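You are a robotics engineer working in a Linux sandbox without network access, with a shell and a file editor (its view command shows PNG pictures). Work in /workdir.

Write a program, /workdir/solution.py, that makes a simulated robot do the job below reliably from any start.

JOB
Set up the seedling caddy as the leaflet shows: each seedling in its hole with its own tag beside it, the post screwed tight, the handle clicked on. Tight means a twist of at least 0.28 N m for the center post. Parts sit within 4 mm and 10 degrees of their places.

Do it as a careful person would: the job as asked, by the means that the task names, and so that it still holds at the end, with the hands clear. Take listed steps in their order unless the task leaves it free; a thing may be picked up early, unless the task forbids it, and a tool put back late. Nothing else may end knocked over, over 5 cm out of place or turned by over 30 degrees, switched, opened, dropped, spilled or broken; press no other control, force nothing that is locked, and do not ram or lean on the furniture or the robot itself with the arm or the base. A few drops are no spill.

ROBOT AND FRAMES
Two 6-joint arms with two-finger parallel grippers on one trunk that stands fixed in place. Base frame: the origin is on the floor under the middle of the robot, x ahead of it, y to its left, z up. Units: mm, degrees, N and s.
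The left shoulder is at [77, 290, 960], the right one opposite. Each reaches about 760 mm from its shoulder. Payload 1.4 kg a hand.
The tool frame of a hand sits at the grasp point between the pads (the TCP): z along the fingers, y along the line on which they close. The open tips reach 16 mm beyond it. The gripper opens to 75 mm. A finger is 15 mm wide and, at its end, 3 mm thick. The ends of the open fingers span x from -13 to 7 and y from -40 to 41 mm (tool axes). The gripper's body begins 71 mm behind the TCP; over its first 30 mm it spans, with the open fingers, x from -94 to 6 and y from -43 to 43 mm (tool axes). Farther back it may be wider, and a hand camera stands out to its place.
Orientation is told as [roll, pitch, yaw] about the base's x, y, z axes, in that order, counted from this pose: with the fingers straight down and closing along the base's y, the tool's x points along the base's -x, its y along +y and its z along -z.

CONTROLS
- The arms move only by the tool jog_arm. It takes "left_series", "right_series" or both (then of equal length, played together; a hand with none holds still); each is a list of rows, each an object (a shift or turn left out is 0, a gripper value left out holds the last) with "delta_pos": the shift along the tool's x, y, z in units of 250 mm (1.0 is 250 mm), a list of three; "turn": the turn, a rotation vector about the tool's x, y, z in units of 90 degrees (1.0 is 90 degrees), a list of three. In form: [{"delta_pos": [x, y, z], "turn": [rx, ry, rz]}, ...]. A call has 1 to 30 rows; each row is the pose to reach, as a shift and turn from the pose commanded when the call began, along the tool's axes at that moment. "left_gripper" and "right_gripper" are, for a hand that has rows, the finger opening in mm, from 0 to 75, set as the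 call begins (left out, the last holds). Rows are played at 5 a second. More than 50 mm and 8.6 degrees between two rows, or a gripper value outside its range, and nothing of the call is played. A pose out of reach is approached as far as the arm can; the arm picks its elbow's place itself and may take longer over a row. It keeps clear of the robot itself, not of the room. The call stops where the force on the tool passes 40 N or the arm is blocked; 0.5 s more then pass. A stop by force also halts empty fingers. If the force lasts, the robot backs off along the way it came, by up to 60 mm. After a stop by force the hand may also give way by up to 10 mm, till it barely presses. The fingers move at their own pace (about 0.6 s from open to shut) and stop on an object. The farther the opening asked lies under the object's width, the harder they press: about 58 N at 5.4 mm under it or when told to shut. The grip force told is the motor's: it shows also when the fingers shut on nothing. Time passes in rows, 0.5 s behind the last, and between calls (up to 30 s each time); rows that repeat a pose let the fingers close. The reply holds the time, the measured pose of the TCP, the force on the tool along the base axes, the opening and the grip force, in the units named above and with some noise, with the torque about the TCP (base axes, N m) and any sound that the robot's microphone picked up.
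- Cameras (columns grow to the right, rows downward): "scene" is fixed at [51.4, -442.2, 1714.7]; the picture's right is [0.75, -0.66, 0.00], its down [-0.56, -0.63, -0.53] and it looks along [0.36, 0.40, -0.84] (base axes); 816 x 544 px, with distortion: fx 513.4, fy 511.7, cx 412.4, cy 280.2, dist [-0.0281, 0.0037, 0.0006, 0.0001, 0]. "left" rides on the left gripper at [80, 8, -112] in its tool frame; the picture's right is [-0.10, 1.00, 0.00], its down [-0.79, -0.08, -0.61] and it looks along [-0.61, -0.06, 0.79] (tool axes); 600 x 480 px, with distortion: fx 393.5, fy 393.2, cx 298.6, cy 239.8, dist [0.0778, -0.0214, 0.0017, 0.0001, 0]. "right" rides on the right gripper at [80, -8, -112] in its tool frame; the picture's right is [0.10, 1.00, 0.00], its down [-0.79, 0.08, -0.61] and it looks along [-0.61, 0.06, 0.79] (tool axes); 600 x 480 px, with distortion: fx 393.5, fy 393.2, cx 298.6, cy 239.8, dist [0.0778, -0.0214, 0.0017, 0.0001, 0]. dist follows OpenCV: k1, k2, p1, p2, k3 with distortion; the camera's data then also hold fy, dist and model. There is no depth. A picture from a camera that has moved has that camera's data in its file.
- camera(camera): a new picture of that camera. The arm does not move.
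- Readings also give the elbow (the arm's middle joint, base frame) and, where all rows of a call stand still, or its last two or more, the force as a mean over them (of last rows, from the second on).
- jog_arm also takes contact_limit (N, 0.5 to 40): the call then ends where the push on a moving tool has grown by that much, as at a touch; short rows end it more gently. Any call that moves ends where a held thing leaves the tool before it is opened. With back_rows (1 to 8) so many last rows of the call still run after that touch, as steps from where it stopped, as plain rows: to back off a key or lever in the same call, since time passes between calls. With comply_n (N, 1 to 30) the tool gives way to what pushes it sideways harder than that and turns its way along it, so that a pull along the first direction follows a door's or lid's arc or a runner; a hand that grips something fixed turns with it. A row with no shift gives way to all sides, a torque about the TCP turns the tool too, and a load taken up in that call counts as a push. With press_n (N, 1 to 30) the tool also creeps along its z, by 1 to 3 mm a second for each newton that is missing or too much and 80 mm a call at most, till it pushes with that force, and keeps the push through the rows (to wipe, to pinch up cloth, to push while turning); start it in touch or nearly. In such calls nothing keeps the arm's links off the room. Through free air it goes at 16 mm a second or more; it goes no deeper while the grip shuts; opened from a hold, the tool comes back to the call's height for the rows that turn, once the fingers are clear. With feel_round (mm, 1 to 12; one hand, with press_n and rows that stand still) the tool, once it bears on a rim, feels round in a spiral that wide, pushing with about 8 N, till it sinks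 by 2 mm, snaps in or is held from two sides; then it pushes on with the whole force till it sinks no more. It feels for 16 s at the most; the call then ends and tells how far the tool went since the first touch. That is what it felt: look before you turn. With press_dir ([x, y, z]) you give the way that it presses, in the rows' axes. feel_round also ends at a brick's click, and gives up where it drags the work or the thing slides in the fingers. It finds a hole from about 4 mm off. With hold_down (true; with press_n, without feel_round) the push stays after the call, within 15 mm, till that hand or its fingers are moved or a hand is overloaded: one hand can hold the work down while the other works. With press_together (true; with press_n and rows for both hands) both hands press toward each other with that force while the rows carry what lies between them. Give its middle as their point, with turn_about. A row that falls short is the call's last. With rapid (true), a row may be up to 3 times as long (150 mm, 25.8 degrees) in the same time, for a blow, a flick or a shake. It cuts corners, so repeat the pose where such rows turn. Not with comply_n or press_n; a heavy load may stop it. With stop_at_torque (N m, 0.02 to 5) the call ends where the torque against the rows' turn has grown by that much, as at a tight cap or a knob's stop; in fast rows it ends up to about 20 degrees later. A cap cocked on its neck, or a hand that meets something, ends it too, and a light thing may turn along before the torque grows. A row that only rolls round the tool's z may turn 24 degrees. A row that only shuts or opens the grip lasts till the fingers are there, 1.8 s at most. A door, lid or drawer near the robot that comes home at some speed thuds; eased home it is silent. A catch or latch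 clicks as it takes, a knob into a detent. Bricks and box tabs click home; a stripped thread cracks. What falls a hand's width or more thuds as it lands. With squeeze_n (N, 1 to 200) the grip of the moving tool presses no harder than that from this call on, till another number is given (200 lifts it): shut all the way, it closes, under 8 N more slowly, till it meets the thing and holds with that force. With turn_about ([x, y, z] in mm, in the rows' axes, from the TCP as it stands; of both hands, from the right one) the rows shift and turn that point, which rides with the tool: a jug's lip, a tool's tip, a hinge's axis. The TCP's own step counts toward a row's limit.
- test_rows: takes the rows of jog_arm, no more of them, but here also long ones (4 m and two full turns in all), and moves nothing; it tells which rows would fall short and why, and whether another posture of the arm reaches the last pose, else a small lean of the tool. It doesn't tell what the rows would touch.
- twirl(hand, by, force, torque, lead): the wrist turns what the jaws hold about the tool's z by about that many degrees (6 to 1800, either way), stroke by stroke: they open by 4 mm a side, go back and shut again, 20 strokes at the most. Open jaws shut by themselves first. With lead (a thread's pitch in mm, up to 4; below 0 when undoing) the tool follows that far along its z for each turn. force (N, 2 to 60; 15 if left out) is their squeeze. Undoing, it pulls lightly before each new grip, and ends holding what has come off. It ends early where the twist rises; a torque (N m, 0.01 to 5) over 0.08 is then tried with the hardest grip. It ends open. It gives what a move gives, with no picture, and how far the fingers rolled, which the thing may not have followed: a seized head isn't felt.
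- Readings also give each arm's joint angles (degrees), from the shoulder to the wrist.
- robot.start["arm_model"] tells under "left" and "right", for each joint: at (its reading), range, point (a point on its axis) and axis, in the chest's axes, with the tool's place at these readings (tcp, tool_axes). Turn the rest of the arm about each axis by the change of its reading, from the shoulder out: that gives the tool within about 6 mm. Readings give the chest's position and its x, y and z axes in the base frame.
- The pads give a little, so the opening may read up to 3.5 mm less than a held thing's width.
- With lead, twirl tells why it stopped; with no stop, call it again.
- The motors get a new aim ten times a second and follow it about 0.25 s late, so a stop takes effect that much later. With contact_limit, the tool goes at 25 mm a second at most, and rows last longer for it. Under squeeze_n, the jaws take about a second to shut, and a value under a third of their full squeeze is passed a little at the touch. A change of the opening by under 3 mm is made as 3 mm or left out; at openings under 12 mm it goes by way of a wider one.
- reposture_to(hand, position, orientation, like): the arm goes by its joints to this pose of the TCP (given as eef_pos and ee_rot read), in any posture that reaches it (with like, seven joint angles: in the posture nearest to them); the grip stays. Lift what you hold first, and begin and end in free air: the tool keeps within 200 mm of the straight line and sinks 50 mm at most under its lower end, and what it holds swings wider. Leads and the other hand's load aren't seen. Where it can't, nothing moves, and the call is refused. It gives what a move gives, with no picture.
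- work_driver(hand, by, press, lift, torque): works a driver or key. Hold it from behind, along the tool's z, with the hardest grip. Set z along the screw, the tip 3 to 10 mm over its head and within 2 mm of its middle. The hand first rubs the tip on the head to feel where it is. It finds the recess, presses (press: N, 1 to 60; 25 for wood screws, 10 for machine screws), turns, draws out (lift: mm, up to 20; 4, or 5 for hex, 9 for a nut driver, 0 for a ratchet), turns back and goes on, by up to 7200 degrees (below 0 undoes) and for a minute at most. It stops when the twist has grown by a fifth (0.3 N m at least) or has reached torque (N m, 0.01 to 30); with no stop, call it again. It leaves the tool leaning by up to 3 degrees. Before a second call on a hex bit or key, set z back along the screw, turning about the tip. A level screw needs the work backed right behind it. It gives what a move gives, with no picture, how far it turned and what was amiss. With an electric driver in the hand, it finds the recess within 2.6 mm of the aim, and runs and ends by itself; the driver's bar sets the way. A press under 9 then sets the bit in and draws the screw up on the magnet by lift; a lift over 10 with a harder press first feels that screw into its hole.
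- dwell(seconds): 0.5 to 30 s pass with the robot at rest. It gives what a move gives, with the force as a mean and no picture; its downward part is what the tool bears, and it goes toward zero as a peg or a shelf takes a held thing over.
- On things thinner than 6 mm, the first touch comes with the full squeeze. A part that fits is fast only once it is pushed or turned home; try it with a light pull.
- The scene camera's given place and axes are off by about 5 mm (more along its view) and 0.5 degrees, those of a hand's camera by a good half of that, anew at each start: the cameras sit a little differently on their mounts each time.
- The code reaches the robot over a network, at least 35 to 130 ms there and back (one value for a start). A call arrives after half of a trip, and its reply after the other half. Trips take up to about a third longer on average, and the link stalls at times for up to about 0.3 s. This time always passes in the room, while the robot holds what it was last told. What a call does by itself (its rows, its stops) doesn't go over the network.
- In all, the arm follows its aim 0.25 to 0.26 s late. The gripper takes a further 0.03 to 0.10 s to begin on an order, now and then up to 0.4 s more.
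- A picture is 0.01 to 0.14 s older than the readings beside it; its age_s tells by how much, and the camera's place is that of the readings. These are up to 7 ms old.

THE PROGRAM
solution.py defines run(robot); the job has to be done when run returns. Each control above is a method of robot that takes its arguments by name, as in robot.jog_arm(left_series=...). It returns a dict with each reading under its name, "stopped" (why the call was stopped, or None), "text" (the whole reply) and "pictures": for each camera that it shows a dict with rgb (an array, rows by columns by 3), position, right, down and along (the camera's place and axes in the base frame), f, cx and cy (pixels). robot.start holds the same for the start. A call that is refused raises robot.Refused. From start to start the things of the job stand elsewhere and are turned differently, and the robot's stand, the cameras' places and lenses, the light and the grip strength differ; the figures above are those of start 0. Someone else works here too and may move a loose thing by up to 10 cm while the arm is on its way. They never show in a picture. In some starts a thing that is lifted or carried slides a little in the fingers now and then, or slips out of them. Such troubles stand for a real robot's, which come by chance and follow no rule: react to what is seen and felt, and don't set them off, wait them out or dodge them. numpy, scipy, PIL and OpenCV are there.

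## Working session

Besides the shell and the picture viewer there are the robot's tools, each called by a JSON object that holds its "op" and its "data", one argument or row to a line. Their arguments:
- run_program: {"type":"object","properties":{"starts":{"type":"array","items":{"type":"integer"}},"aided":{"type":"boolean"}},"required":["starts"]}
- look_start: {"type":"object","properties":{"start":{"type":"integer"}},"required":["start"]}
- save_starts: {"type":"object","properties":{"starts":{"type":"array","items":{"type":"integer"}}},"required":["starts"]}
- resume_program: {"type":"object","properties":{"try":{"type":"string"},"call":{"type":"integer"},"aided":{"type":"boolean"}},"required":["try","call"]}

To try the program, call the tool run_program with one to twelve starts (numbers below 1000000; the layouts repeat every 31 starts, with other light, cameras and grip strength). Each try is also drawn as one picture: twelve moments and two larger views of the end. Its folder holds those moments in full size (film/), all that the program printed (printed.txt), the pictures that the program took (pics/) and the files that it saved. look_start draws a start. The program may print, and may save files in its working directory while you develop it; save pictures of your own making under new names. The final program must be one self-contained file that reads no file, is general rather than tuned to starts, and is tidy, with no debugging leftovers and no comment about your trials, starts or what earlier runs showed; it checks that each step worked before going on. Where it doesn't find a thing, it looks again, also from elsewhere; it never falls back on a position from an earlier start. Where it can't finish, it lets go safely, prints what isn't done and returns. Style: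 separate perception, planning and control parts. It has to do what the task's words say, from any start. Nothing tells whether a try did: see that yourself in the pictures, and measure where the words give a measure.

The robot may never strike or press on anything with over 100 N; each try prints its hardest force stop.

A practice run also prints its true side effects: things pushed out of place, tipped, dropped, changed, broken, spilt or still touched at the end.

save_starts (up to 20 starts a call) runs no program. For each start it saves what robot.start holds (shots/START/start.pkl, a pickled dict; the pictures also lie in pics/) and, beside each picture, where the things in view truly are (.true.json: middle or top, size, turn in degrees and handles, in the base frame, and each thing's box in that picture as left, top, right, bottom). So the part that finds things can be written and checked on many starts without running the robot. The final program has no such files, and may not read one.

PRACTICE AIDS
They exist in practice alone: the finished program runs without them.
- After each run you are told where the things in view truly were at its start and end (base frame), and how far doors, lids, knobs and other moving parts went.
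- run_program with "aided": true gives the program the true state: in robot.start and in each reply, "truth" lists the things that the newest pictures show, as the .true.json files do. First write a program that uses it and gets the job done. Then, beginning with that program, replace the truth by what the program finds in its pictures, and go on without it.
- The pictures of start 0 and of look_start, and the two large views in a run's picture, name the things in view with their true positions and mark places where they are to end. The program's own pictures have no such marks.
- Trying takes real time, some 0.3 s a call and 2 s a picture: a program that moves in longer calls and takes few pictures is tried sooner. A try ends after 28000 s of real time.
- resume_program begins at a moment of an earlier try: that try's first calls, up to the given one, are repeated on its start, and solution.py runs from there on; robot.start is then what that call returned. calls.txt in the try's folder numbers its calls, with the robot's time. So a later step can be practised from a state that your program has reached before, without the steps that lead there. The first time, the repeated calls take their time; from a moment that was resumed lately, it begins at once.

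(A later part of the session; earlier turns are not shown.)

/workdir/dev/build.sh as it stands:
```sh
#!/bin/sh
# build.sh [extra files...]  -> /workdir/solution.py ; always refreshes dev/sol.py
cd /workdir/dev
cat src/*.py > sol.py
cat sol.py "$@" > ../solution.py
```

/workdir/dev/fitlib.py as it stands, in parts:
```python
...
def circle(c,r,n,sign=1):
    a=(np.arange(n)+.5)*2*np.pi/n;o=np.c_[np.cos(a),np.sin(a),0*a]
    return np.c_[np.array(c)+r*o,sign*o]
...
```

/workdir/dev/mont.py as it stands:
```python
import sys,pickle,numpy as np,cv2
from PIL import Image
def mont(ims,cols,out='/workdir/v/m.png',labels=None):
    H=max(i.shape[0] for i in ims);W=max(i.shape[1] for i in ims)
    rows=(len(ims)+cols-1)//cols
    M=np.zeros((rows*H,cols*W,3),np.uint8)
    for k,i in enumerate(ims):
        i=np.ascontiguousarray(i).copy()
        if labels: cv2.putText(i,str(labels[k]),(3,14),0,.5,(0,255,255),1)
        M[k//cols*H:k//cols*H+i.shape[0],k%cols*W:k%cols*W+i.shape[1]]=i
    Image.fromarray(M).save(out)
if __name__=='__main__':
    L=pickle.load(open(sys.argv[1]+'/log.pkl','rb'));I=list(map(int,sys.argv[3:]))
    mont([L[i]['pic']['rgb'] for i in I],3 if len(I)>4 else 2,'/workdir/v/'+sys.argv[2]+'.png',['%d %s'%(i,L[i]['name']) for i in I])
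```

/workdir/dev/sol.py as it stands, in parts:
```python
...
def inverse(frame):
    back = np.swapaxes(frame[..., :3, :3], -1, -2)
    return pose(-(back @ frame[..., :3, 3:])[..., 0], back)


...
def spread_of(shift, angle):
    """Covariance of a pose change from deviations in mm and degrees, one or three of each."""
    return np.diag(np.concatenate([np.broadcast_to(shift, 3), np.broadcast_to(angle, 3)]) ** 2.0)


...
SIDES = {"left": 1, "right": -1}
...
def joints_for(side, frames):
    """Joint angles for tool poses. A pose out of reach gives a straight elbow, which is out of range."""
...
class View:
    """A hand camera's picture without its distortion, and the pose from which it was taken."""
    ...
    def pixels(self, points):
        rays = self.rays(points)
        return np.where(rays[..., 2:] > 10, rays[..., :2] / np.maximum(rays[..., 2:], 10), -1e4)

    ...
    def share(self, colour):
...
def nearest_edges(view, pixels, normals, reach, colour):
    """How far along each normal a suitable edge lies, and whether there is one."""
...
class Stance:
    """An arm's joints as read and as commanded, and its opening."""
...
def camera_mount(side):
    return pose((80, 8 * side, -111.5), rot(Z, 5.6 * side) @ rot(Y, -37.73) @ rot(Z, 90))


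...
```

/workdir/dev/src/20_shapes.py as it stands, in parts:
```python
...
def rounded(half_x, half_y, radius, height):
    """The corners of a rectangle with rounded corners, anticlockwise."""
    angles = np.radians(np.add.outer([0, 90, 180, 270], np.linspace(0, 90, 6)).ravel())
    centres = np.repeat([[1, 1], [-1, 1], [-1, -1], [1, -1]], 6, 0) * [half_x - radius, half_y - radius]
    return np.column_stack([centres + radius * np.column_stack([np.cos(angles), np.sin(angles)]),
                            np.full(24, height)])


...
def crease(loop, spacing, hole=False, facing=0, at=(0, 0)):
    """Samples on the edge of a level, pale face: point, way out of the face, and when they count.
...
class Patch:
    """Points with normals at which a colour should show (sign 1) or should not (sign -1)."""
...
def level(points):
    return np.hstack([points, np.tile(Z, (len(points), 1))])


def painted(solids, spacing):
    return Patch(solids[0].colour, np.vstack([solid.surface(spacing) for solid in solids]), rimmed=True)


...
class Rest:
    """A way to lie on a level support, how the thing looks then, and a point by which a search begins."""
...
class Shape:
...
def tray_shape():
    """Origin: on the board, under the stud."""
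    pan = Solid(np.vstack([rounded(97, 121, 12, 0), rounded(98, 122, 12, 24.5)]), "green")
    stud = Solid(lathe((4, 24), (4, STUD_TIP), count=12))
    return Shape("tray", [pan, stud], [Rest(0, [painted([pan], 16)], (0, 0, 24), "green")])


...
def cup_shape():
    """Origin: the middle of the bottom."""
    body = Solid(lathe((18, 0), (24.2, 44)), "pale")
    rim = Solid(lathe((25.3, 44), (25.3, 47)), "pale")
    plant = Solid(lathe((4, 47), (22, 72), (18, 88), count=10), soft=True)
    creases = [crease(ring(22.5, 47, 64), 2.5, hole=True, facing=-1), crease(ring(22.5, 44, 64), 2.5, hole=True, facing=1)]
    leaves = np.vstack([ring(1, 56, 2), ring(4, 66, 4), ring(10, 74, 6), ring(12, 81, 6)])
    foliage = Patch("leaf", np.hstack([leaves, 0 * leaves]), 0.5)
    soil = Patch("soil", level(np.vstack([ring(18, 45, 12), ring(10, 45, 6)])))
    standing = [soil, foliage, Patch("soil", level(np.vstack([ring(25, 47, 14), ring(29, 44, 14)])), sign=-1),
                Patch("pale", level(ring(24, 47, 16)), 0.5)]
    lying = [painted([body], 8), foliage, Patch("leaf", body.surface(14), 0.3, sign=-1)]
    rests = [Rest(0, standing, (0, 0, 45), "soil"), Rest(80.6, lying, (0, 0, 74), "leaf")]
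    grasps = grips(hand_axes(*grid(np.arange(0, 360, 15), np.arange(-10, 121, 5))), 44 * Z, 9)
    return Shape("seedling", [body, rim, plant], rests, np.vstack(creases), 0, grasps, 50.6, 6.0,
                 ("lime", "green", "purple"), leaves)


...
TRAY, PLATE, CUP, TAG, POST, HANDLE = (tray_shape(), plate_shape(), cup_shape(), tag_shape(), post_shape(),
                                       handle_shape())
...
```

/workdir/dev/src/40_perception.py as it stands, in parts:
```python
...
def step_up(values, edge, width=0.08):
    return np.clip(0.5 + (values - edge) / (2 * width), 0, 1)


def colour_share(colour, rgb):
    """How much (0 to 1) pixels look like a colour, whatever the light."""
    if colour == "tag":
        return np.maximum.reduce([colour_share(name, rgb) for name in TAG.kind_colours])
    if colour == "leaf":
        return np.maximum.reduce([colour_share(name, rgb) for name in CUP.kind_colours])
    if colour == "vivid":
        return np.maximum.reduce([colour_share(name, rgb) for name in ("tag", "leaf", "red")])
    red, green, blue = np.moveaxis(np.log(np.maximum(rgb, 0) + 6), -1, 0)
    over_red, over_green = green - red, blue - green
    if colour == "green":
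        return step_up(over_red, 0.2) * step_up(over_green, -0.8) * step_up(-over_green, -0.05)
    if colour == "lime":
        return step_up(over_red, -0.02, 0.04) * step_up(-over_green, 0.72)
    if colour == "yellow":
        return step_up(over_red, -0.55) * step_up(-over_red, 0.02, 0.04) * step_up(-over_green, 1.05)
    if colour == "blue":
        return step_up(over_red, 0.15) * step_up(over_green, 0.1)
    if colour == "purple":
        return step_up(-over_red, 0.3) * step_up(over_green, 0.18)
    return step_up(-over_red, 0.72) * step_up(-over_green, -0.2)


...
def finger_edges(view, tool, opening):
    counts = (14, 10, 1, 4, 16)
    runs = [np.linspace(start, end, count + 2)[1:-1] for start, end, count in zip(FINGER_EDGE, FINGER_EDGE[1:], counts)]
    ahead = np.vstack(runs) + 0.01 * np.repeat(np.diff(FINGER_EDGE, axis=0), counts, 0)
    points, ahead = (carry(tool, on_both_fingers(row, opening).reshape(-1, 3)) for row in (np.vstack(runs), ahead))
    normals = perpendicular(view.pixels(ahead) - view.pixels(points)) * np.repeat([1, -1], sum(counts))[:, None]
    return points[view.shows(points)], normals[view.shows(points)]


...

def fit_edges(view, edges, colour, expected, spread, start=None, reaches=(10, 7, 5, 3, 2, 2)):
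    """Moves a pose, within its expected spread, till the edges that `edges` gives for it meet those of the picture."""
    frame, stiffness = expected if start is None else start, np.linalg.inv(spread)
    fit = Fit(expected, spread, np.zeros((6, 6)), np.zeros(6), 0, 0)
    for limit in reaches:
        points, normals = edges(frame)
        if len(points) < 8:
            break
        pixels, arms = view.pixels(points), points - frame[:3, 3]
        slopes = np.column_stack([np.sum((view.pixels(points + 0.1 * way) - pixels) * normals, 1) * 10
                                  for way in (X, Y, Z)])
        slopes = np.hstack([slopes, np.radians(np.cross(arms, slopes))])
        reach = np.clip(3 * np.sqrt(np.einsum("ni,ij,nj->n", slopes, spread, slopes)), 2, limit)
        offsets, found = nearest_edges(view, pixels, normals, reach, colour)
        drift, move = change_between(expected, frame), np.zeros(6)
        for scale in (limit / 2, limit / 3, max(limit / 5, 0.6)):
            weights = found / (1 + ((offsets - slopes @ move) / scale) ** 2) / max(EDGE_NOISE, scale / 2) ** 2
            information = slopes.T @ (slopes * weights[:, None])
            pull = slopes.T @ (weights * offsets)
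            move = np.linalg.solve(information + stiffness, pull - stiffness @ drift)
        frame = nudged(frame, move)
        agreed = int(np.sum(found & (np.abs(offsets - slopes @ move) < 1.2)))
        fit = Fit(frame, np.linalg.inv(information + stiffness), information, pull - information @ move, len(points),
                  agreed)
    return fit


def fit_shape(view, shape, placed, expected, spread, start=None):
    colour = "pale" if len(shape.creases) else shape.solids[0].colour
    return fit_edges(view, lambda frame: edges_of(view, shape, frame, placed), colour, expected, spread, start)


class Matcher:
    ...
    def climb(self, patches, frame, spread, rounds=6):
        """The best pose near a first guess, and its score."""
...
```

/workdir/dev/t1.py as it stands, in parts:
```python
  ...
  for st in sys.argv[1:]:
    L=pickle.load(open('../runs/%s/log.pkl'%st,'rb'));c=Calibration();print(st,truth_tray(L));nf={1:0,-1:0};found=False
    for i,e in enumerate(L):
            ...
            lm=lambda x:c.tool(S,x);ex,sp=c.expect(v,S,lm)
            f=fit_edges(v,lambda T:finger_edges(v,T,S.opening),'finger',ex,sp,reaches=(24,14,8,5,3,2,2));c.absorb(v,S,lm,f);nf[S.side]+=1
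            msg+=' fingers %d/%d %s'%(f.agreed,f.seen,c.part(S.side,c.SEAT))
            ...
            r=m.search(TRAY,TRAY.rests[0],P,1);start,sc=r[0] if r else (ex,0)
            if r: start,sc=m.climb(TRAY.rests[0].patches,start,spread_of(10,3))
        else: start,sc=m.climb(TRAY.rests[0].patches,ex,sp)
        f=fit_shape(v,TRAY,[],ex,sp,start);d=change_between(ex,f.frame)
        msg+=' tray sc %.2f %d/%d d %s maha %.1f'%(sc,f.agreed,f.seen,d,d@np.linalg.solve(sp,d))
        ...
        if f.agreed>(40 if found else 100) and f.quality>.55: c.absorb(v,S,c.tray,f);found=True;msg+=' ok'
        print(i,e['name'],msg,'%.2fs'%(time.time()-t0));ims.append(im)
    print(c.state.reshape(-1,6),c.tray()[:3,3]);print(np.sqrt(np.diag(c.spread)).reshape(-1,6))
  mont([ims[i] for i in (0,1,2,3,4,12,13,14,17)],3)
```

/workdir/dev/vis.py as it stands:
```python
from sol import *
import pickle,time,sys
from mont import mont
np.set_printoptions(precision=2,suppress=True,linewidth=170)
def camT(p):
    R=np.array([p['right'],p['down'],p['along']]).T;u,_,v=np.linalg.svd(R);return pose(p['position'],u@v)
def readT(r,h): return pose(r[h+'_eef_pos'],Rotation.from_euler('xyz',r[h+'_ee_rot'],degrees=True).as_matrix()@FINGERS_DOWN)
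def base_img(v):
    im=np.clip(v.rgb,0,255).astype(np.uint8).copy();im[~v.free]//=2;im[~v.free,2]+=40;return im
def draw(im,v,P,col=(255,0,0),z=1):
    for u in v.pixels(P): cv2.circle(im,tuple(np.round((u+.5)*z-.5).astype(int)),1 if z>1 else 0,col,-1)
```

View /workdir/v/m.png

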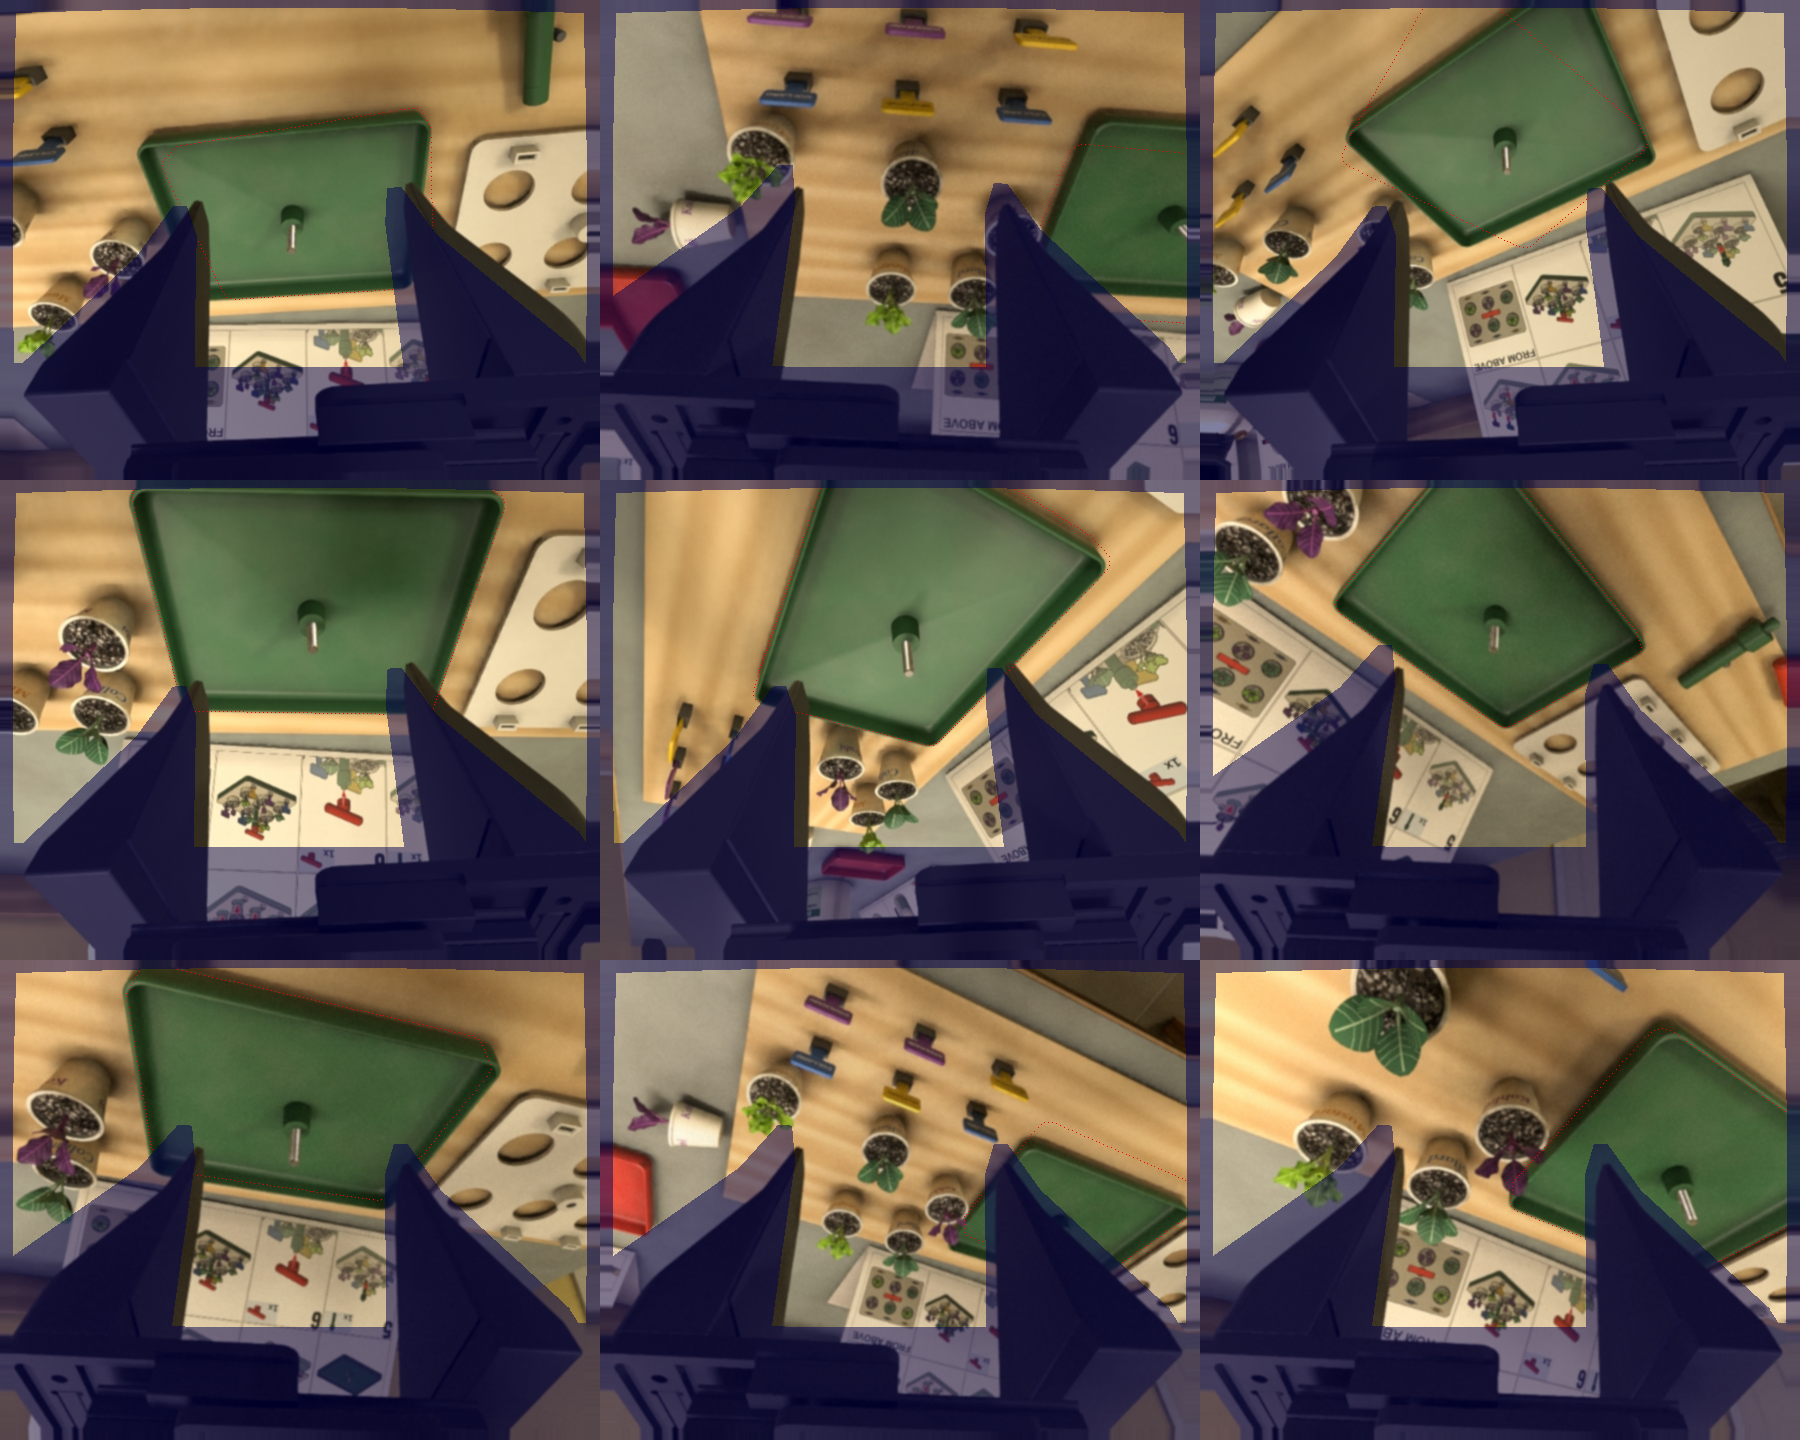

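```bash
cd /workdir/dev; sed -i 's/np.repeat(\[1, -1\], sum(counts))/np.repeat([-1, 1], sum(counts))/' src/40_perception.py; ./build.sh; python3 t1.py 009_start30 | cut -c1-200
```

```text
009_start30 [464.  80.]
0 start  fingers 81/90 [ 0.31 -1.69  1.95  0.1  -0.15  0.01] tray sc 0.53 51/168 d [-37.44  -6.47 -11.9   -5.08  24.61 160.54] maha 483.2 0.13s
1 start  fingers 84/90 [ 1.8  -1.82  0.11 -0.21  0.14  0.15] tray sc 0.47 2/105 d [299.12  59.31  14.99  -1.31  -0.29   2.32] maha 11.4 0.09s
2 tray  fingers 85/90 [ 0.4  -1.64  2.02  0.12 -0.2   0.02] tray sc 0.49 2/181 d [-217.94  567.98  -91.52   19.74   -1.04   70.2 ] maha 168.2 0.08s
3 tray  fingers 80/90 [ 0.42 -1.59  2.01  0.13 -0.21  0.04] tray sc 0.53 114/150 d [-33.28   1.89  -4.39  -0.14   2.22  -0.45] maha 1.0 ok 0.10s
4 tray  tray sc 0.50 141/190 d [-0.75  0.23 -1.41  0.75 -0.17  0.46] maha 9.8 ok 0.05s
5 survey  tray sc 0.07 40/106 d [ 3.31 -0.65  1.03 -0.14 -0.17 -0.12] maha 4.4 0.05s
6 plate  tray sc 0.03 24/79 d [ 2.57 -1.65  0.56 -0.04 -0.01 -0.02] maha 1.7 0.05s
7 plate  tray sc 0.00 0/0 d [0. 0. 0. 0. 0. 0.] maha 0.0 0.04s
8 post  tray sc 0.04 9/52 d [-3.21 -2.91  0.34 -0.18  0.23  0.04] maha 1.8 0.05s
9 post  tray sc 0.40 48/120 d [ 5.22  5.52 -0.96  0.25 -0.28 -0.22] maha 7.1 0.05s
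10 handle  tray sc 0.00 0/17 d [ 0.  0.  0.  0. -0. -0.] maha 0.0 0.05s
11 handle  tray sc 0.00 0/0 d [0. 0. 0. 0. 0. 0.] maha 0.0 0.04s
12 tray  fingers 81/90 [ 1.77 -1.85  0.02 -0.23  0.18  0.16] tray sc 0.85 173/186 d [-12.3    4.36 -11.48   0.39   3.05   0.63] maha 2.2 ok 0.07s
13 tray  fingers 81/90 [ 1.74 -1.86 -0.02 -0.24  0.2   0.16] tray sc 0.41 88/221 d [ 0.96  1.26  4.59 -0.11 -0.17 -0.11] maha 28.4 0.06s
14 survey  tray sc 0.55 47/105 d [ 0.7  -2.22 -7.82 -0.34  0.01  0.09] maha 5.8 0.05s
15 survey  tray sc 0.27 62/106 d [ -8.51   4.79 -10.71  -0.59   0.61   0.14] maha 35.5 ok 0.06s
16 survey  tray sc 0.00 0/0 d [0. 0. 0. 0. 0. 0.] maha 0.0 0.04s
17 cup  tray sc 0.54 65/138 d [ 2.31 -0.46  0.24 -0.41 -0.13 -0.11] maha 12.3 0.05s
18 cup  tray sc 0.01 14/74 d [ 1.54 -0.2   0.6  -0.08  0.06 -0.01] maha 1.5 0.05s
19 tag  tray sc 0.12 0/64 d [ 0.  0.  0. -0.  0.  0.] maha 0.0 0.05s
20 lying  tray sc 0.00 0/0 d [0. 0. 0. 0. 0. 0.] maha 0.0 0.04s
21 lying  tray sc 0.16 2/25 d [-0.25 -0.99 -1.15 -0.11  0.01 -0.02] maha 0.7 0.05s
[[-2.78  0.25 -0.97 -1.2   0.77  0.15]
 [ 0.    0.07 -0.02  0.01 -0.04  0.  ]
 [ 0.58 -1.52  2.14  0.15 -0.32  0.06]
 [-0.   -0.    0.   -0.    0.   -0.  ]
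 [ 1.1   3.12 -7.1   1.08  1.85 -0.62]
 [ 0.    0.74 -0.1   0.04  0.    0.  ]
 [ 1.73 -1.88 -0.04 -0.24  0.21  0.15]
 [ 0.   -0.    0.    0.   -0.   -0.  ]
 [-6.19 17.94 -0.04  0.03  0.03  2.81]
 [ 0.    0.    0.    0.    0.    0.  ]] [483.81  97.94 749.96]
[[0.28 0.55 0.75 0.38 0.18 0.32]
 [0.01 0.49 0.4  1.   0.5  0.01]
 [0.15 0.38 0.18 0.08 0.07 0.13]
 [0.35 0.35 0.35 0.08 0.08 0.08]
 [0.27 0.7  1.11 0.62 0.2  0.33]
 [0.01 0.48 0.4  1.   0.5  0.01]
 [0.18 0.42 0.2  0.09 0.09 0.14]
 [0.35 0.35 0.35 0.08 0.08 0.08]
 [1.62 2.14 0.3  0.05 0.05 0.33]
 [0.4  0.4  1.   0.3  0.3  0.6 ]]
```

```bash
cd /workdir/dev; cat > t.py <<'E'
from vis import *
ims=[]
for st,i in (('009_start30',0),('009_start2',3),('009_start14',2),('009_start21',12)):
    L=pickle.load(open('../runs/%s/log.pkl'%st,'rb'));v=View(L[i]['pic'])
    lg=np.log(np.maximum(v.rgb,0)+6)
    a=np.clip(128+200*(lg[...,1]-lg[...,0]),0,255);b=np.clip(128+120*(lg[...,2]-lg[...,1]),0,255)
    ims+=[base_img(v)[:370],np.repeat((v.share('green')*255).astype(np.uint8)[:370,:,None],3,2),cv2.applyColorMap(a.astype(np.uint8),cv2.COLORMAP_JET)[:370,:,::-1]]
mont(ims,3)
E
python3 t.py
```

```text
(no output)
```

View /workdir/v/m.png

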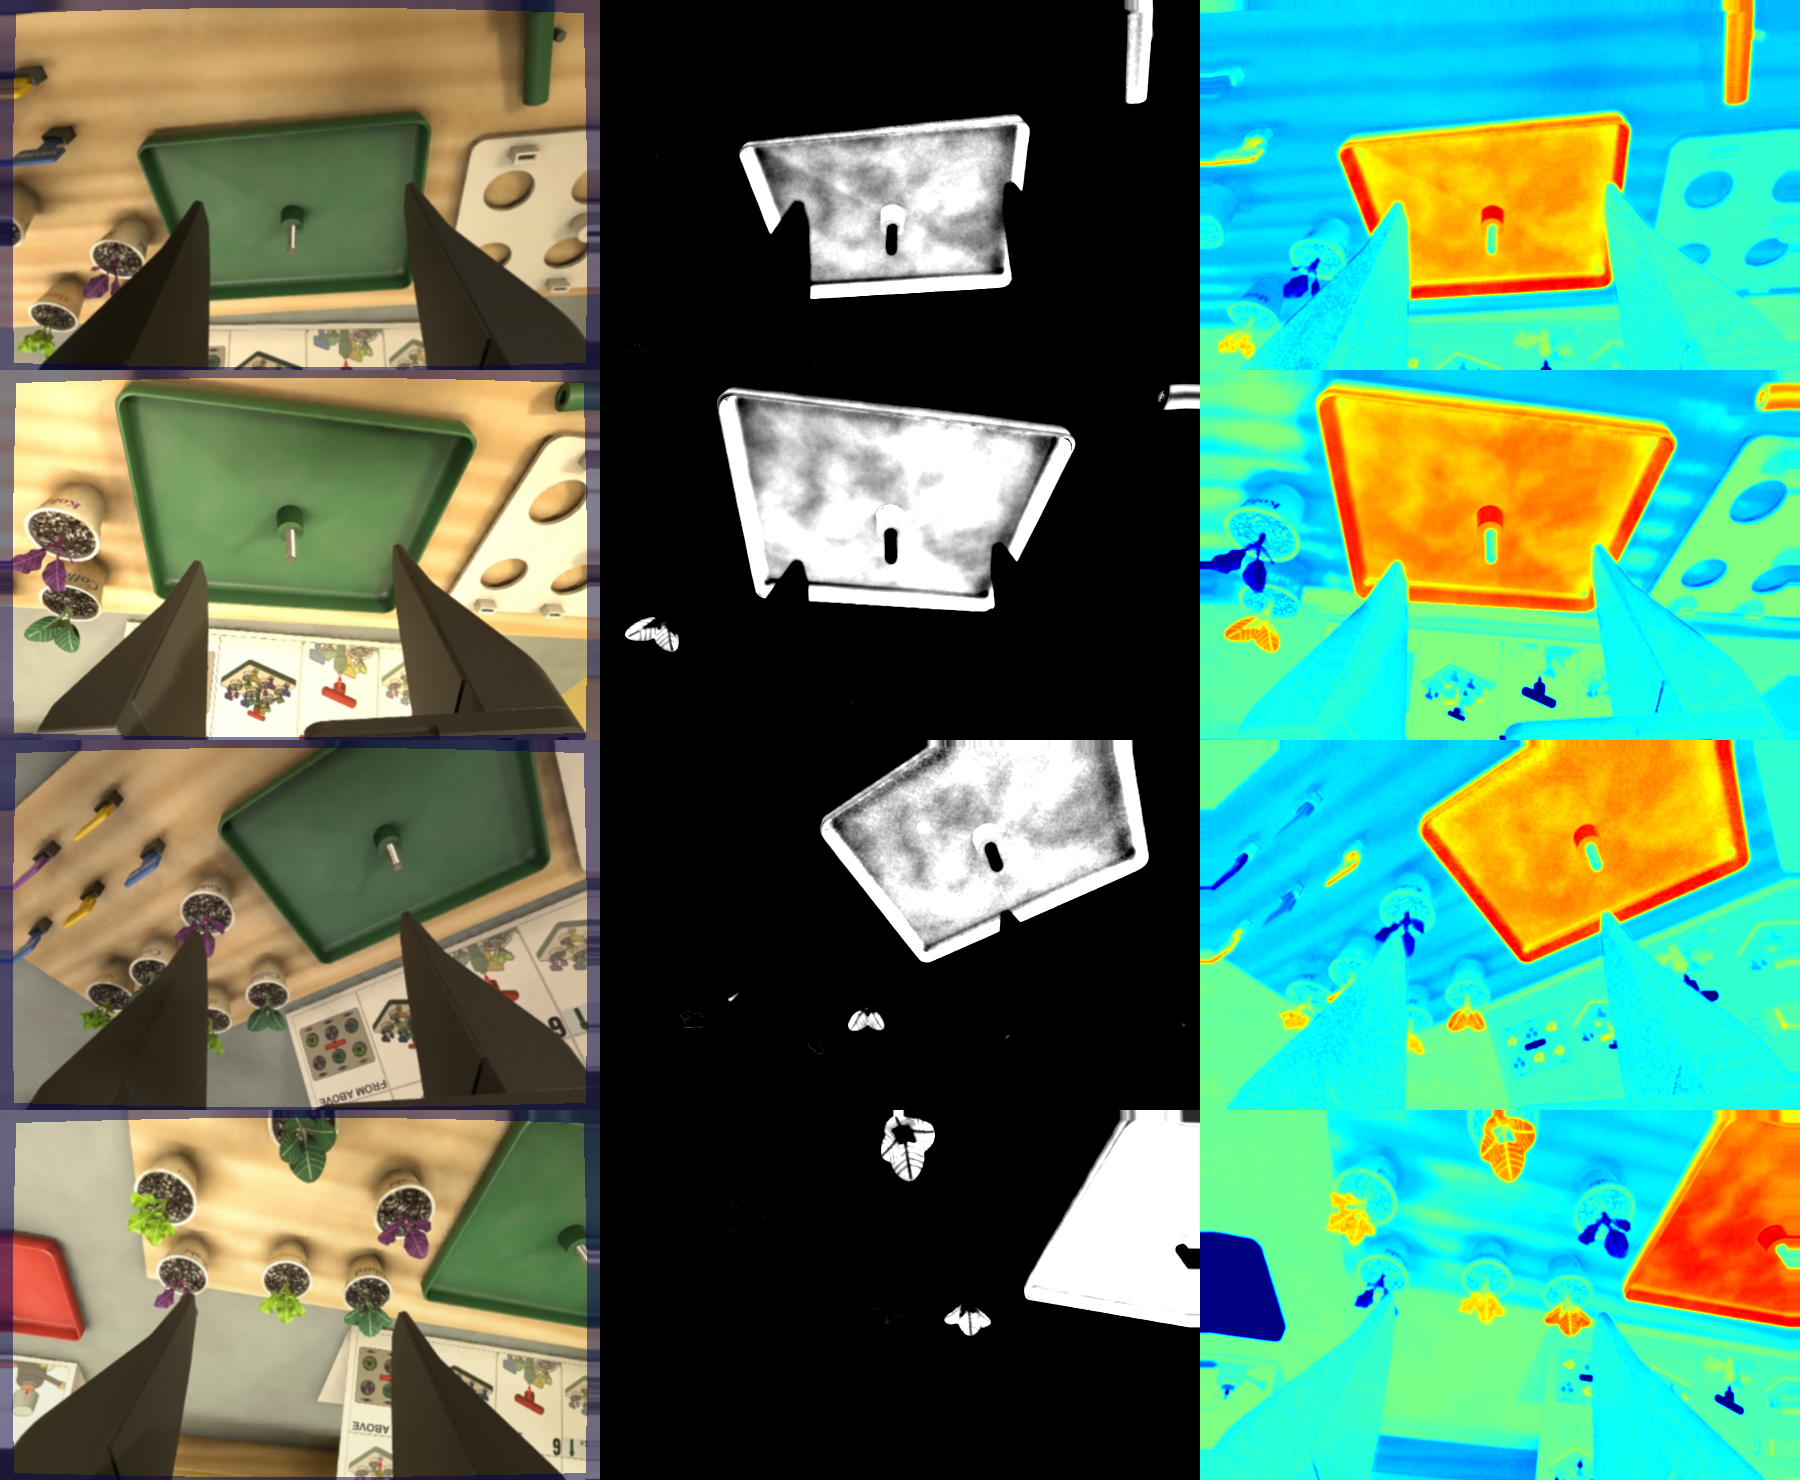

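```bash
cd /workdir/dev; cat > t.py <<'E'
from vis import *
rows=[];ims=[]
for st in range(40):
    s=pickle.load(open('../shots/%d/start.pkl'%st,'rb'))
    for h in SIDES:
        rgb=cv2.GaussianBlur(s['pictures'][h]['rgb'].astype(np.float32),(0,0),1.5);lg=np.log(rgb+6)
        a=lg[...,1]-lg[...,0];b=lg[...,2]-lg[...,1]
        rail=(slice(400,470),slice(340,460) if h=='left' else slice(140,260))
        top=np.zeros(a.shape,bool);top[:360]=1
        g=top&(a>0.1)&(b>-.8)&(b<0);w=top&(a<-.12)&(a>-.5)&(b<-.3)&(rgb[...,0]>120)&(rgb[...,0]<250)
        rows.append([st,SIDES[h],np.median(a[rail]),np.median(b[rail]),np.median(rgb[rail]),np.median(a[w]) if w.any() else 0,np.median(b[w]) if w.any() else 0,g.sum()/1000,*(np.percentile(a[g],[15,50]) if g.sum()>3000 else (0,0)),np.median(b[g]) if g.sum()>3000 else 0,np.percentile(a[top&~cv2.dilate(g.astype(np.uint8),np.ones((9,9))).astype(bool)&(b<0)&(b>-.7)],98)])
R=np.array(rows);print(R[np.argsort(R[:,2])][::2])
E
python3 t.py
```

```text
[[ 3.    1.   -0.21 -0.48 16.68 -0.27 -0.47 32.35  0.17  0.21 -0.46 -0.09]
 [27.    1.   -0.16 -0.41 19.69 -0.23 -0.45 28.46  0.23  0.28 -0.47 -0.06]
 [ 5.   -1.   -0.16 -0.27 41.27 -0.26 -0.41  0.64  0.    0.    0.   -0.07]
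 [ 8.   -1.   -0.15 -0.3  30.02 -0.24 -0.42  0.62  0.    0.    0.   -0.06]
 [14.   -1.   -0.14 -0.25 37.54 -0.21 -0.35  0.01  0.    0.    0.   -0.03]
 [11.    1.   -0.14 -0.35 38.79 -0.22 -0.46 32.66  0.24  0.29 -0.46 -0.02]
 [22.    1.   -0.14 -0.36 34.23 -0.22 -0.45 22.12  0.21  0.27 -0.43 -0.05]
 [34.    1.   -0.13 -0.31 35.61 -0.22 -0.42 42.34  0.17  0.22 -0.39 -0.05]
 [15.   -1.   -0.13 -0.27 50.68 -0.25 -0.46 27.55  0.23  0.29 -0.51 -0.06]
 [19.   -1.   -0.13 -0.31 47.47 -0.23 -0.42  0.    0.    0.    0.   -0.04]
 [34.   -1.   -0.13 -0.32 42.39 -0.22 -0.41  0.24  0.    0.    0.   -0.04]
 [38.    1.   -0.13 -0.35 36.15 -0.2  -0.44 15.77  0.26  0.31 -0.48 -0.03]
 [32.   -1.   -0.13 -0.25 34.28 -0.25 -0.44 19.66  0.24  0.3  -0.51 -0.07]
 [20.    1.   -0.13 -0.26 41.22 -0.21 -0.43 33.62  0.26  0.31 -0.45 -0.04]
 [ 0.    1.   -0.12 -0.28 37.73 -0.24 -0.47 29.67  0.21  0.26 -0.48 -0.06]
 [30.   -1.   -0.12 -0.26 28.51 -0.24 -0.44 25.01  0.26  0.33 -0.51 -0.05]
 [ 8.    1.   -0.12 -0.27 40.1  -0.23 -0.44 37.87  0.2   0.24 -0.4  -0.05]
 [14.    1.   -0.12 -0.21 46.01 -0.22 -0.38 46.96  0.22  0.27 -0.36 -0.06]
 [ 7.   -1.   -0.12 -0.3  44.75 -0.2  -0.42  2.92  0.    0.    0.   -0.02]
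 [26.   -1.   -0.12 -0.28 50.56 -0.22 -0.43  0.    0.    0.    0.   -0.03]
 [ 0.   -1.   -0.11 -0.29 32.29 -0.22 -0.42  1.33  0.    0.    0.   -0.04]
 [ 2.    1.   -0.11 -0.25 54.08 -0.23 -0.48 27.63  0.23  0.28 -0.49 -0.02]
 [25.   -1.   -0.11 -0.29 47.67 -0.23 -0.39  0.    0.    0.    0.   -0.04]
 [13.   -1.   -0.11 -0.24 42.59 -0.23 -0.47 28.58  0.27  0.33 -0.54 -0.05]
 [ 6.    1.   -0.11 -0.26 48.65 -0.2  -0.43 63.49  0.22  0.27 -0.39 -0.02]
 [24.    1.   -0.11 -0.29 35.83 -0.22 -0.44 21.05  0.22  0.28 -0.46 -0.04]
 [10.    1.   -0.1  -0.27 53.37 -0.21 -0.47 53.95  0.2   0.27 -0.43 -0.04]
 [31.    1.   -0.1  -0.28 36.94 -0.18 -0.37 26.79  0.24  0.3  -0.36  0.  ]
 [32.    1.   -0.1  -0.26 28.1  -0.22 -0.44 35.52  0.23  0.28 -0.44 -0.04]
 [39.   -1.   -0.1  -0.27 51.16 -0.2  -0.44 28.67  0.26  0.33 -0.53 -0.02]
 [26.    1.   -0.1  -0.25 55.83 -0.21 -0.48 37.17  0.24  0.3  -0.46 -0.03]
 [37.   -1.   -0.09 -0.3  31.37 -0.2  -0.41  0.02  0.    0.    0.   -0.01]
 [16.    1.   -0.09 -0.27 36.49 -0.19 -0.44 34.36  0.24  0.3  -0.42 -0.02]
 [18.    1.   -0.09 -0.21 39.49 -0.2  -0.41 26.34  0.26  0.31 -0.43 -0.03]
 [17.    1.   -0.09 -0.27 40.99 -0.19 -0.42 25.24  0.27  0.34 -0.42  0.  ]
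 [37.    1.   -0.08 -0.26 38.13 -0.2  -0.42 57.1   0.19  0.24 -0.36 -0.02]
 [ 4.   -1.   -0.08 -0.29 39.01 -0.16 -0.38  1.02  0.    0.    0.    0.03]
 [25.    1.   -0.07 -0.26 41.77 -0.18 -0.37 30.2   0.26  0.32 -0.38 -0.01]
 [10.   -1.   -0.06 -0.2  56.53 -0.17 -0.39 10.99  0.24  0.38 -0.46  0.02]
 [36.   -1.   -0.05 -0.33 36.4  -0.17 -0.41  0.76  0.    0.    0.    0.01]]
```

```bash
cd /workdir/dev; python3 - <<'E'
import re
p='src/40_perception.py';s=open(p).read()
s=s.replace('''        return step_up(over_red, 0.2) * step_up(over_green, -0.8) * step_up(-over_green, -0.05)
''','''        return step_up(over_red, 0.11, 0.06) * step_up(-over_green, 0.05)
    if colour == "sage":
        return step_up(over_red, 0.11, 0.06) * step_up(-over_green, 0.05) * step_up(over_green, -0.72)
''')
s=s.replace('''def fit_edges(view, edges, colour, expected, spread, start=None, reaches=(10, 7, 5, 3, 2, 2)):''','''def fit_edges(view, edges, colour, expected, spread, start=None, widest=10):''')
s=s.replace("for limit in reaches:","for limit in [*np.geomspace(widest, 2, int(2.5 * np.log(widest))), 2]:")
s=s.replace('''def fit_shape(view, shape, placed, expected, spread, start=None):''','''def fit_shape(view, shape, placed, expected, spread, start=None, widest=10):''').replace("colour, expected, spread, start)\n","colour, expected, spread, start, widest)\n")
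open(p,'w').write(s)
p='src/20_shapes.py';s=open(p).read()
s=s.replace('("lime", "green", "purple")','("lime", "sage", "purple")')
s=s.replace('''    return Shape("tray", [pan, stud], [Rest(0, [painted([pan], 16)], (0, 0, 24), "green")])''','''    patches = [Patch("green", level(crease(rounded(83, 107, 12, 20), 25)[:, :3])),
               Patch("green", level(crease(rounded(116, 140, 12, 20), 25)[:, :3]), sign=-1)]
    return Shape("tray", [pan, stud], [Rest(0, patches, (0, 0, 20), "green")])''')
open(p,'w').write(s)
s=open('t1.py').read()
s=s.replace("reaches=(24,14,8,5,3,2,2)","widest=24").replace("else: start,sc=m.climb(TRAY.rests[0].patches,ex,sp)","else: start,sc=ex,0").replace("fit_shape(v,TRAY,[],ex,sp,start)","fit_shape(v,TRAY,[],ex,sp,start,50)").replace("            if r: start,sc=m.climb(TRAY.rests[0].patches,start,spread_of(10,3))\n","")
open('t1.py','w').write(s)
E
./build.sh; python3 t1.py 009_start30 | cut -c1-200
```

```text
009_start30 [464.  80.]
0 start  fingers 83/90 [ 0.32 -1.69  1.95  0.1  -0.15  0.01] tray sc 0.82 83/158 d [-34.63   1.41  -6.88  -0.12   2.38  -0.42] maha 1.1 0.08s
1 start  fingers 84/90 [ 1.8  -1.82  0.11 -0.21  0.14  0.15] tray sc 0.40 33/75 d [-22.53  17.97 -18.77   0.18   3.06   0.85] maha 1.3 0.06s
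2 tray  fingers 85/90 [ 0.39 -1.64  2.01  0.12 -0.2   0.02] tray sc 0.90 134/187 d [-35.51   1.84  -7.15  -0.01   2.03  -0.36] maha 0.7 ok 0.07s
3 tray  fingers 80/90 [ 0.42 -1.6   2.01  0.13 -0.21  0.04] tray sc 0.00 149/149 d [ 0.67 -1.04  1.23 -0.15  0.15 -0.12] maha 3.0 ok 0.04s
4 tray  tray sc 0.00 148/191 d [-0.52  1.41  0.01  0.28 -0.4   0.07] maha 5.3 ok 0.03s
5 survey  tray sc 0.00 38/108 d [-1.92  0.22 -0.81  0.13  0.06 -0.04] maha 1.7 0.03s
6 plate  tray sc 0.00 20/80 d [-2.91  0.93 -0.47  0.04  0.04  0.  ] maha 1.5 0.03s
7 plate  tray sc 0.00 0/0 d [0. 0. 0. 0. 0. 0.] maha 0.0 0.02s
8 post  tray sc 0.00 0/55 d [0. 0. 0. 0. 0. 0.] maha 0.0 0.03s
9 post  tray sc 0.00 62/121 d [ 0.89  1.5  -0.74  0.1   0.01 -0.07] maha 2.4 0.03s
10 handle  tray sc 0.00 0/16 d [0. 0. 0. 0. 0. 0.] maha 0.0 0.03s
11 handle  tray sc 0.00 0/0 d [0. 0. 0. 0. 0. 0.] maha 0.0 0.02s
12 tray  fingers 81/90 [ 1.77 -1.86  0.02 -0.23  0.18  0.15] tray sc 0.00 157/187 d [-15.01  -6.77  -9.39   0.56   3.87   1.08] maha 6.7 ok 0.05s
13 tray  fingers 80/90 [ 1.74 -1.83 -0.02 -0.23  0.2   0.16] tray sc 0.00 108/223 d [-0.68  3.27  5.38 -0.04 -0.4  -0.66] maha 46.2 0.04s
14 survey  tray sc 0.00 15/92 d [-5.46  3.07  1.57  0.26  0.1   0.13] maha 3.6 0.03s
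15 survey  tray sc 0.00 53/105 d [-7.43 -1.76 -4.57 -0.26 -0.15  0.27] maha 13.2 0.03s
16 survey  tray sc 0.00 0/0 d [0. 0. 0. 0. 0. 0.] maha 0.0 0.02s
17 cup  tray sc 0.00 62/137 d [-2.19 -0.22 -4.69 -0.55 -0.11 -0.12] maha 14.7 0.03s
18 cup  tray sc 0.00 22/67 d [-5.91 17.57 -2.21  0.45  1.19 -0.05] maha 47.2 0.03s
19 tag  tray sc 0.00 20/59 d [-7.93  3.18 -1.79 -0.    0.51  0.09] maha 14.0 0.03s
20 lying  tray sc 0.00 0/0 d [0. 0. 0. 0. 0. 0.] maha 0.0 0.02s
21 lying  tray sc 0.00 2/24 d [-2.43 -3.06 -1.58 -0.14 -0.19  0.01] maha 0.6 0.03s
[[ -1.12   0.57  -1.53  -0.7    0.95   0.4 ]
 [  0.     0.08  -0.04  -0.18  -0.04   0.  ]
 [  0.63  -1.78   2.19   0.08  -0.35  -0.03]
 [  0.    -0.    -0.    -0.    -0.     0.  ]
 [  2.41   0.12  -0.99  -1.52   3.51   1.93]
 [  0.     0.    -0.01  -0.01   0.     0.  ]
 [  1.74  -1.83  -0.02  -0.23   0.2    0.16]
 [ -0.     0.    -0.    -0.    -0.    -0.  ]
 [-12.46   8.4    0.02  -0.     0.02   1.31]
 [  0.     0.     0.     0.     0.     0.  ]] [477.54  88.4  750.02]
[[0.51 0.47 0.59 0.31 0.15 0.56]
 [0.01 0.47 0.4  0.99 0.5  0.01]
 [0.15 0.35 0.18 0.07 0.07 0.12]
 [0.35 0.35 0.35 0.08 0.08 0.08]
 [0.3  0.95 1.59 0.78 0.32 0.87]
 [0.01 0.5  0.4  1.   0.5  0.01]
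 [0.18 0.42 0.2  0.09 0.09 0.14]
 [0.35 0.35 0.35 0.08 0.08 0.08]
 [2.21 3.73 0.3  0.05 0.05 0.72]
 [0.4  0.4  1.   0.3  0.3  0.6 ]]
```

```bash
cd /workdir/dev; cat >> vis.py <<'E'
def stance_of(e):
    h=e['cam'];s=SIDES[h]
    return Stance(s,joints_for(s,camT(e['pic'])@inverse(camera_mount(s))),joints_for(s,e['cmd'][h]),e['read'][h+'_grip_width'])
def zoomfit(v,P,N,colour,size=900,z=None,reach=4):
    u=v.pixels(P);lo=np.maximum(u.min(0)-12,0).astype(int);hi=np.minimum(u.max(0)+12,v.size).astype(int)
    z=z or min(8,size/max(hi-lo))
    im=cv2.resize(base_img(v)[lo[1]:hi[1],lo[0]:hi[0]],None,fx=z,fy=z,interpolation=cv2.INTER_CUBIC)
    o,f=nearest_edges(v,u,N,np.full(len(u),float(reach)),colour)
    for a,n,oo,ff in zip(u,N,o,f):
        c=tuple(np.round((a-lo+.5)*z-.5).astype(int))
        cv2.circle(im,c,2,(0,255,255) if ff and abs(oo)<1.2 else (255,0,255) if ff else (255,0,0),-1)
        if ff: cv2.line(im,c,tuple(np.round((a+n*oo-lo+.5)*z-.5).astype(int)),(255,255,255),1)
    return im
E
sed -i 's/ims.append(im)/ims.append(zoomfit(v,*edges_of(v,TRAY,f.frame,[]),"green") if f.seen>20 else im)/; s/mont(\[ims\[i\] for i in (0,1,2,3,4,12,13,14,17)\],3)/mont([ims[i] for i in (0,4,12,13)],2)/' t1.py; python3 t1.py 009_start30 >/dev/null
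```

```text
(no output)
```

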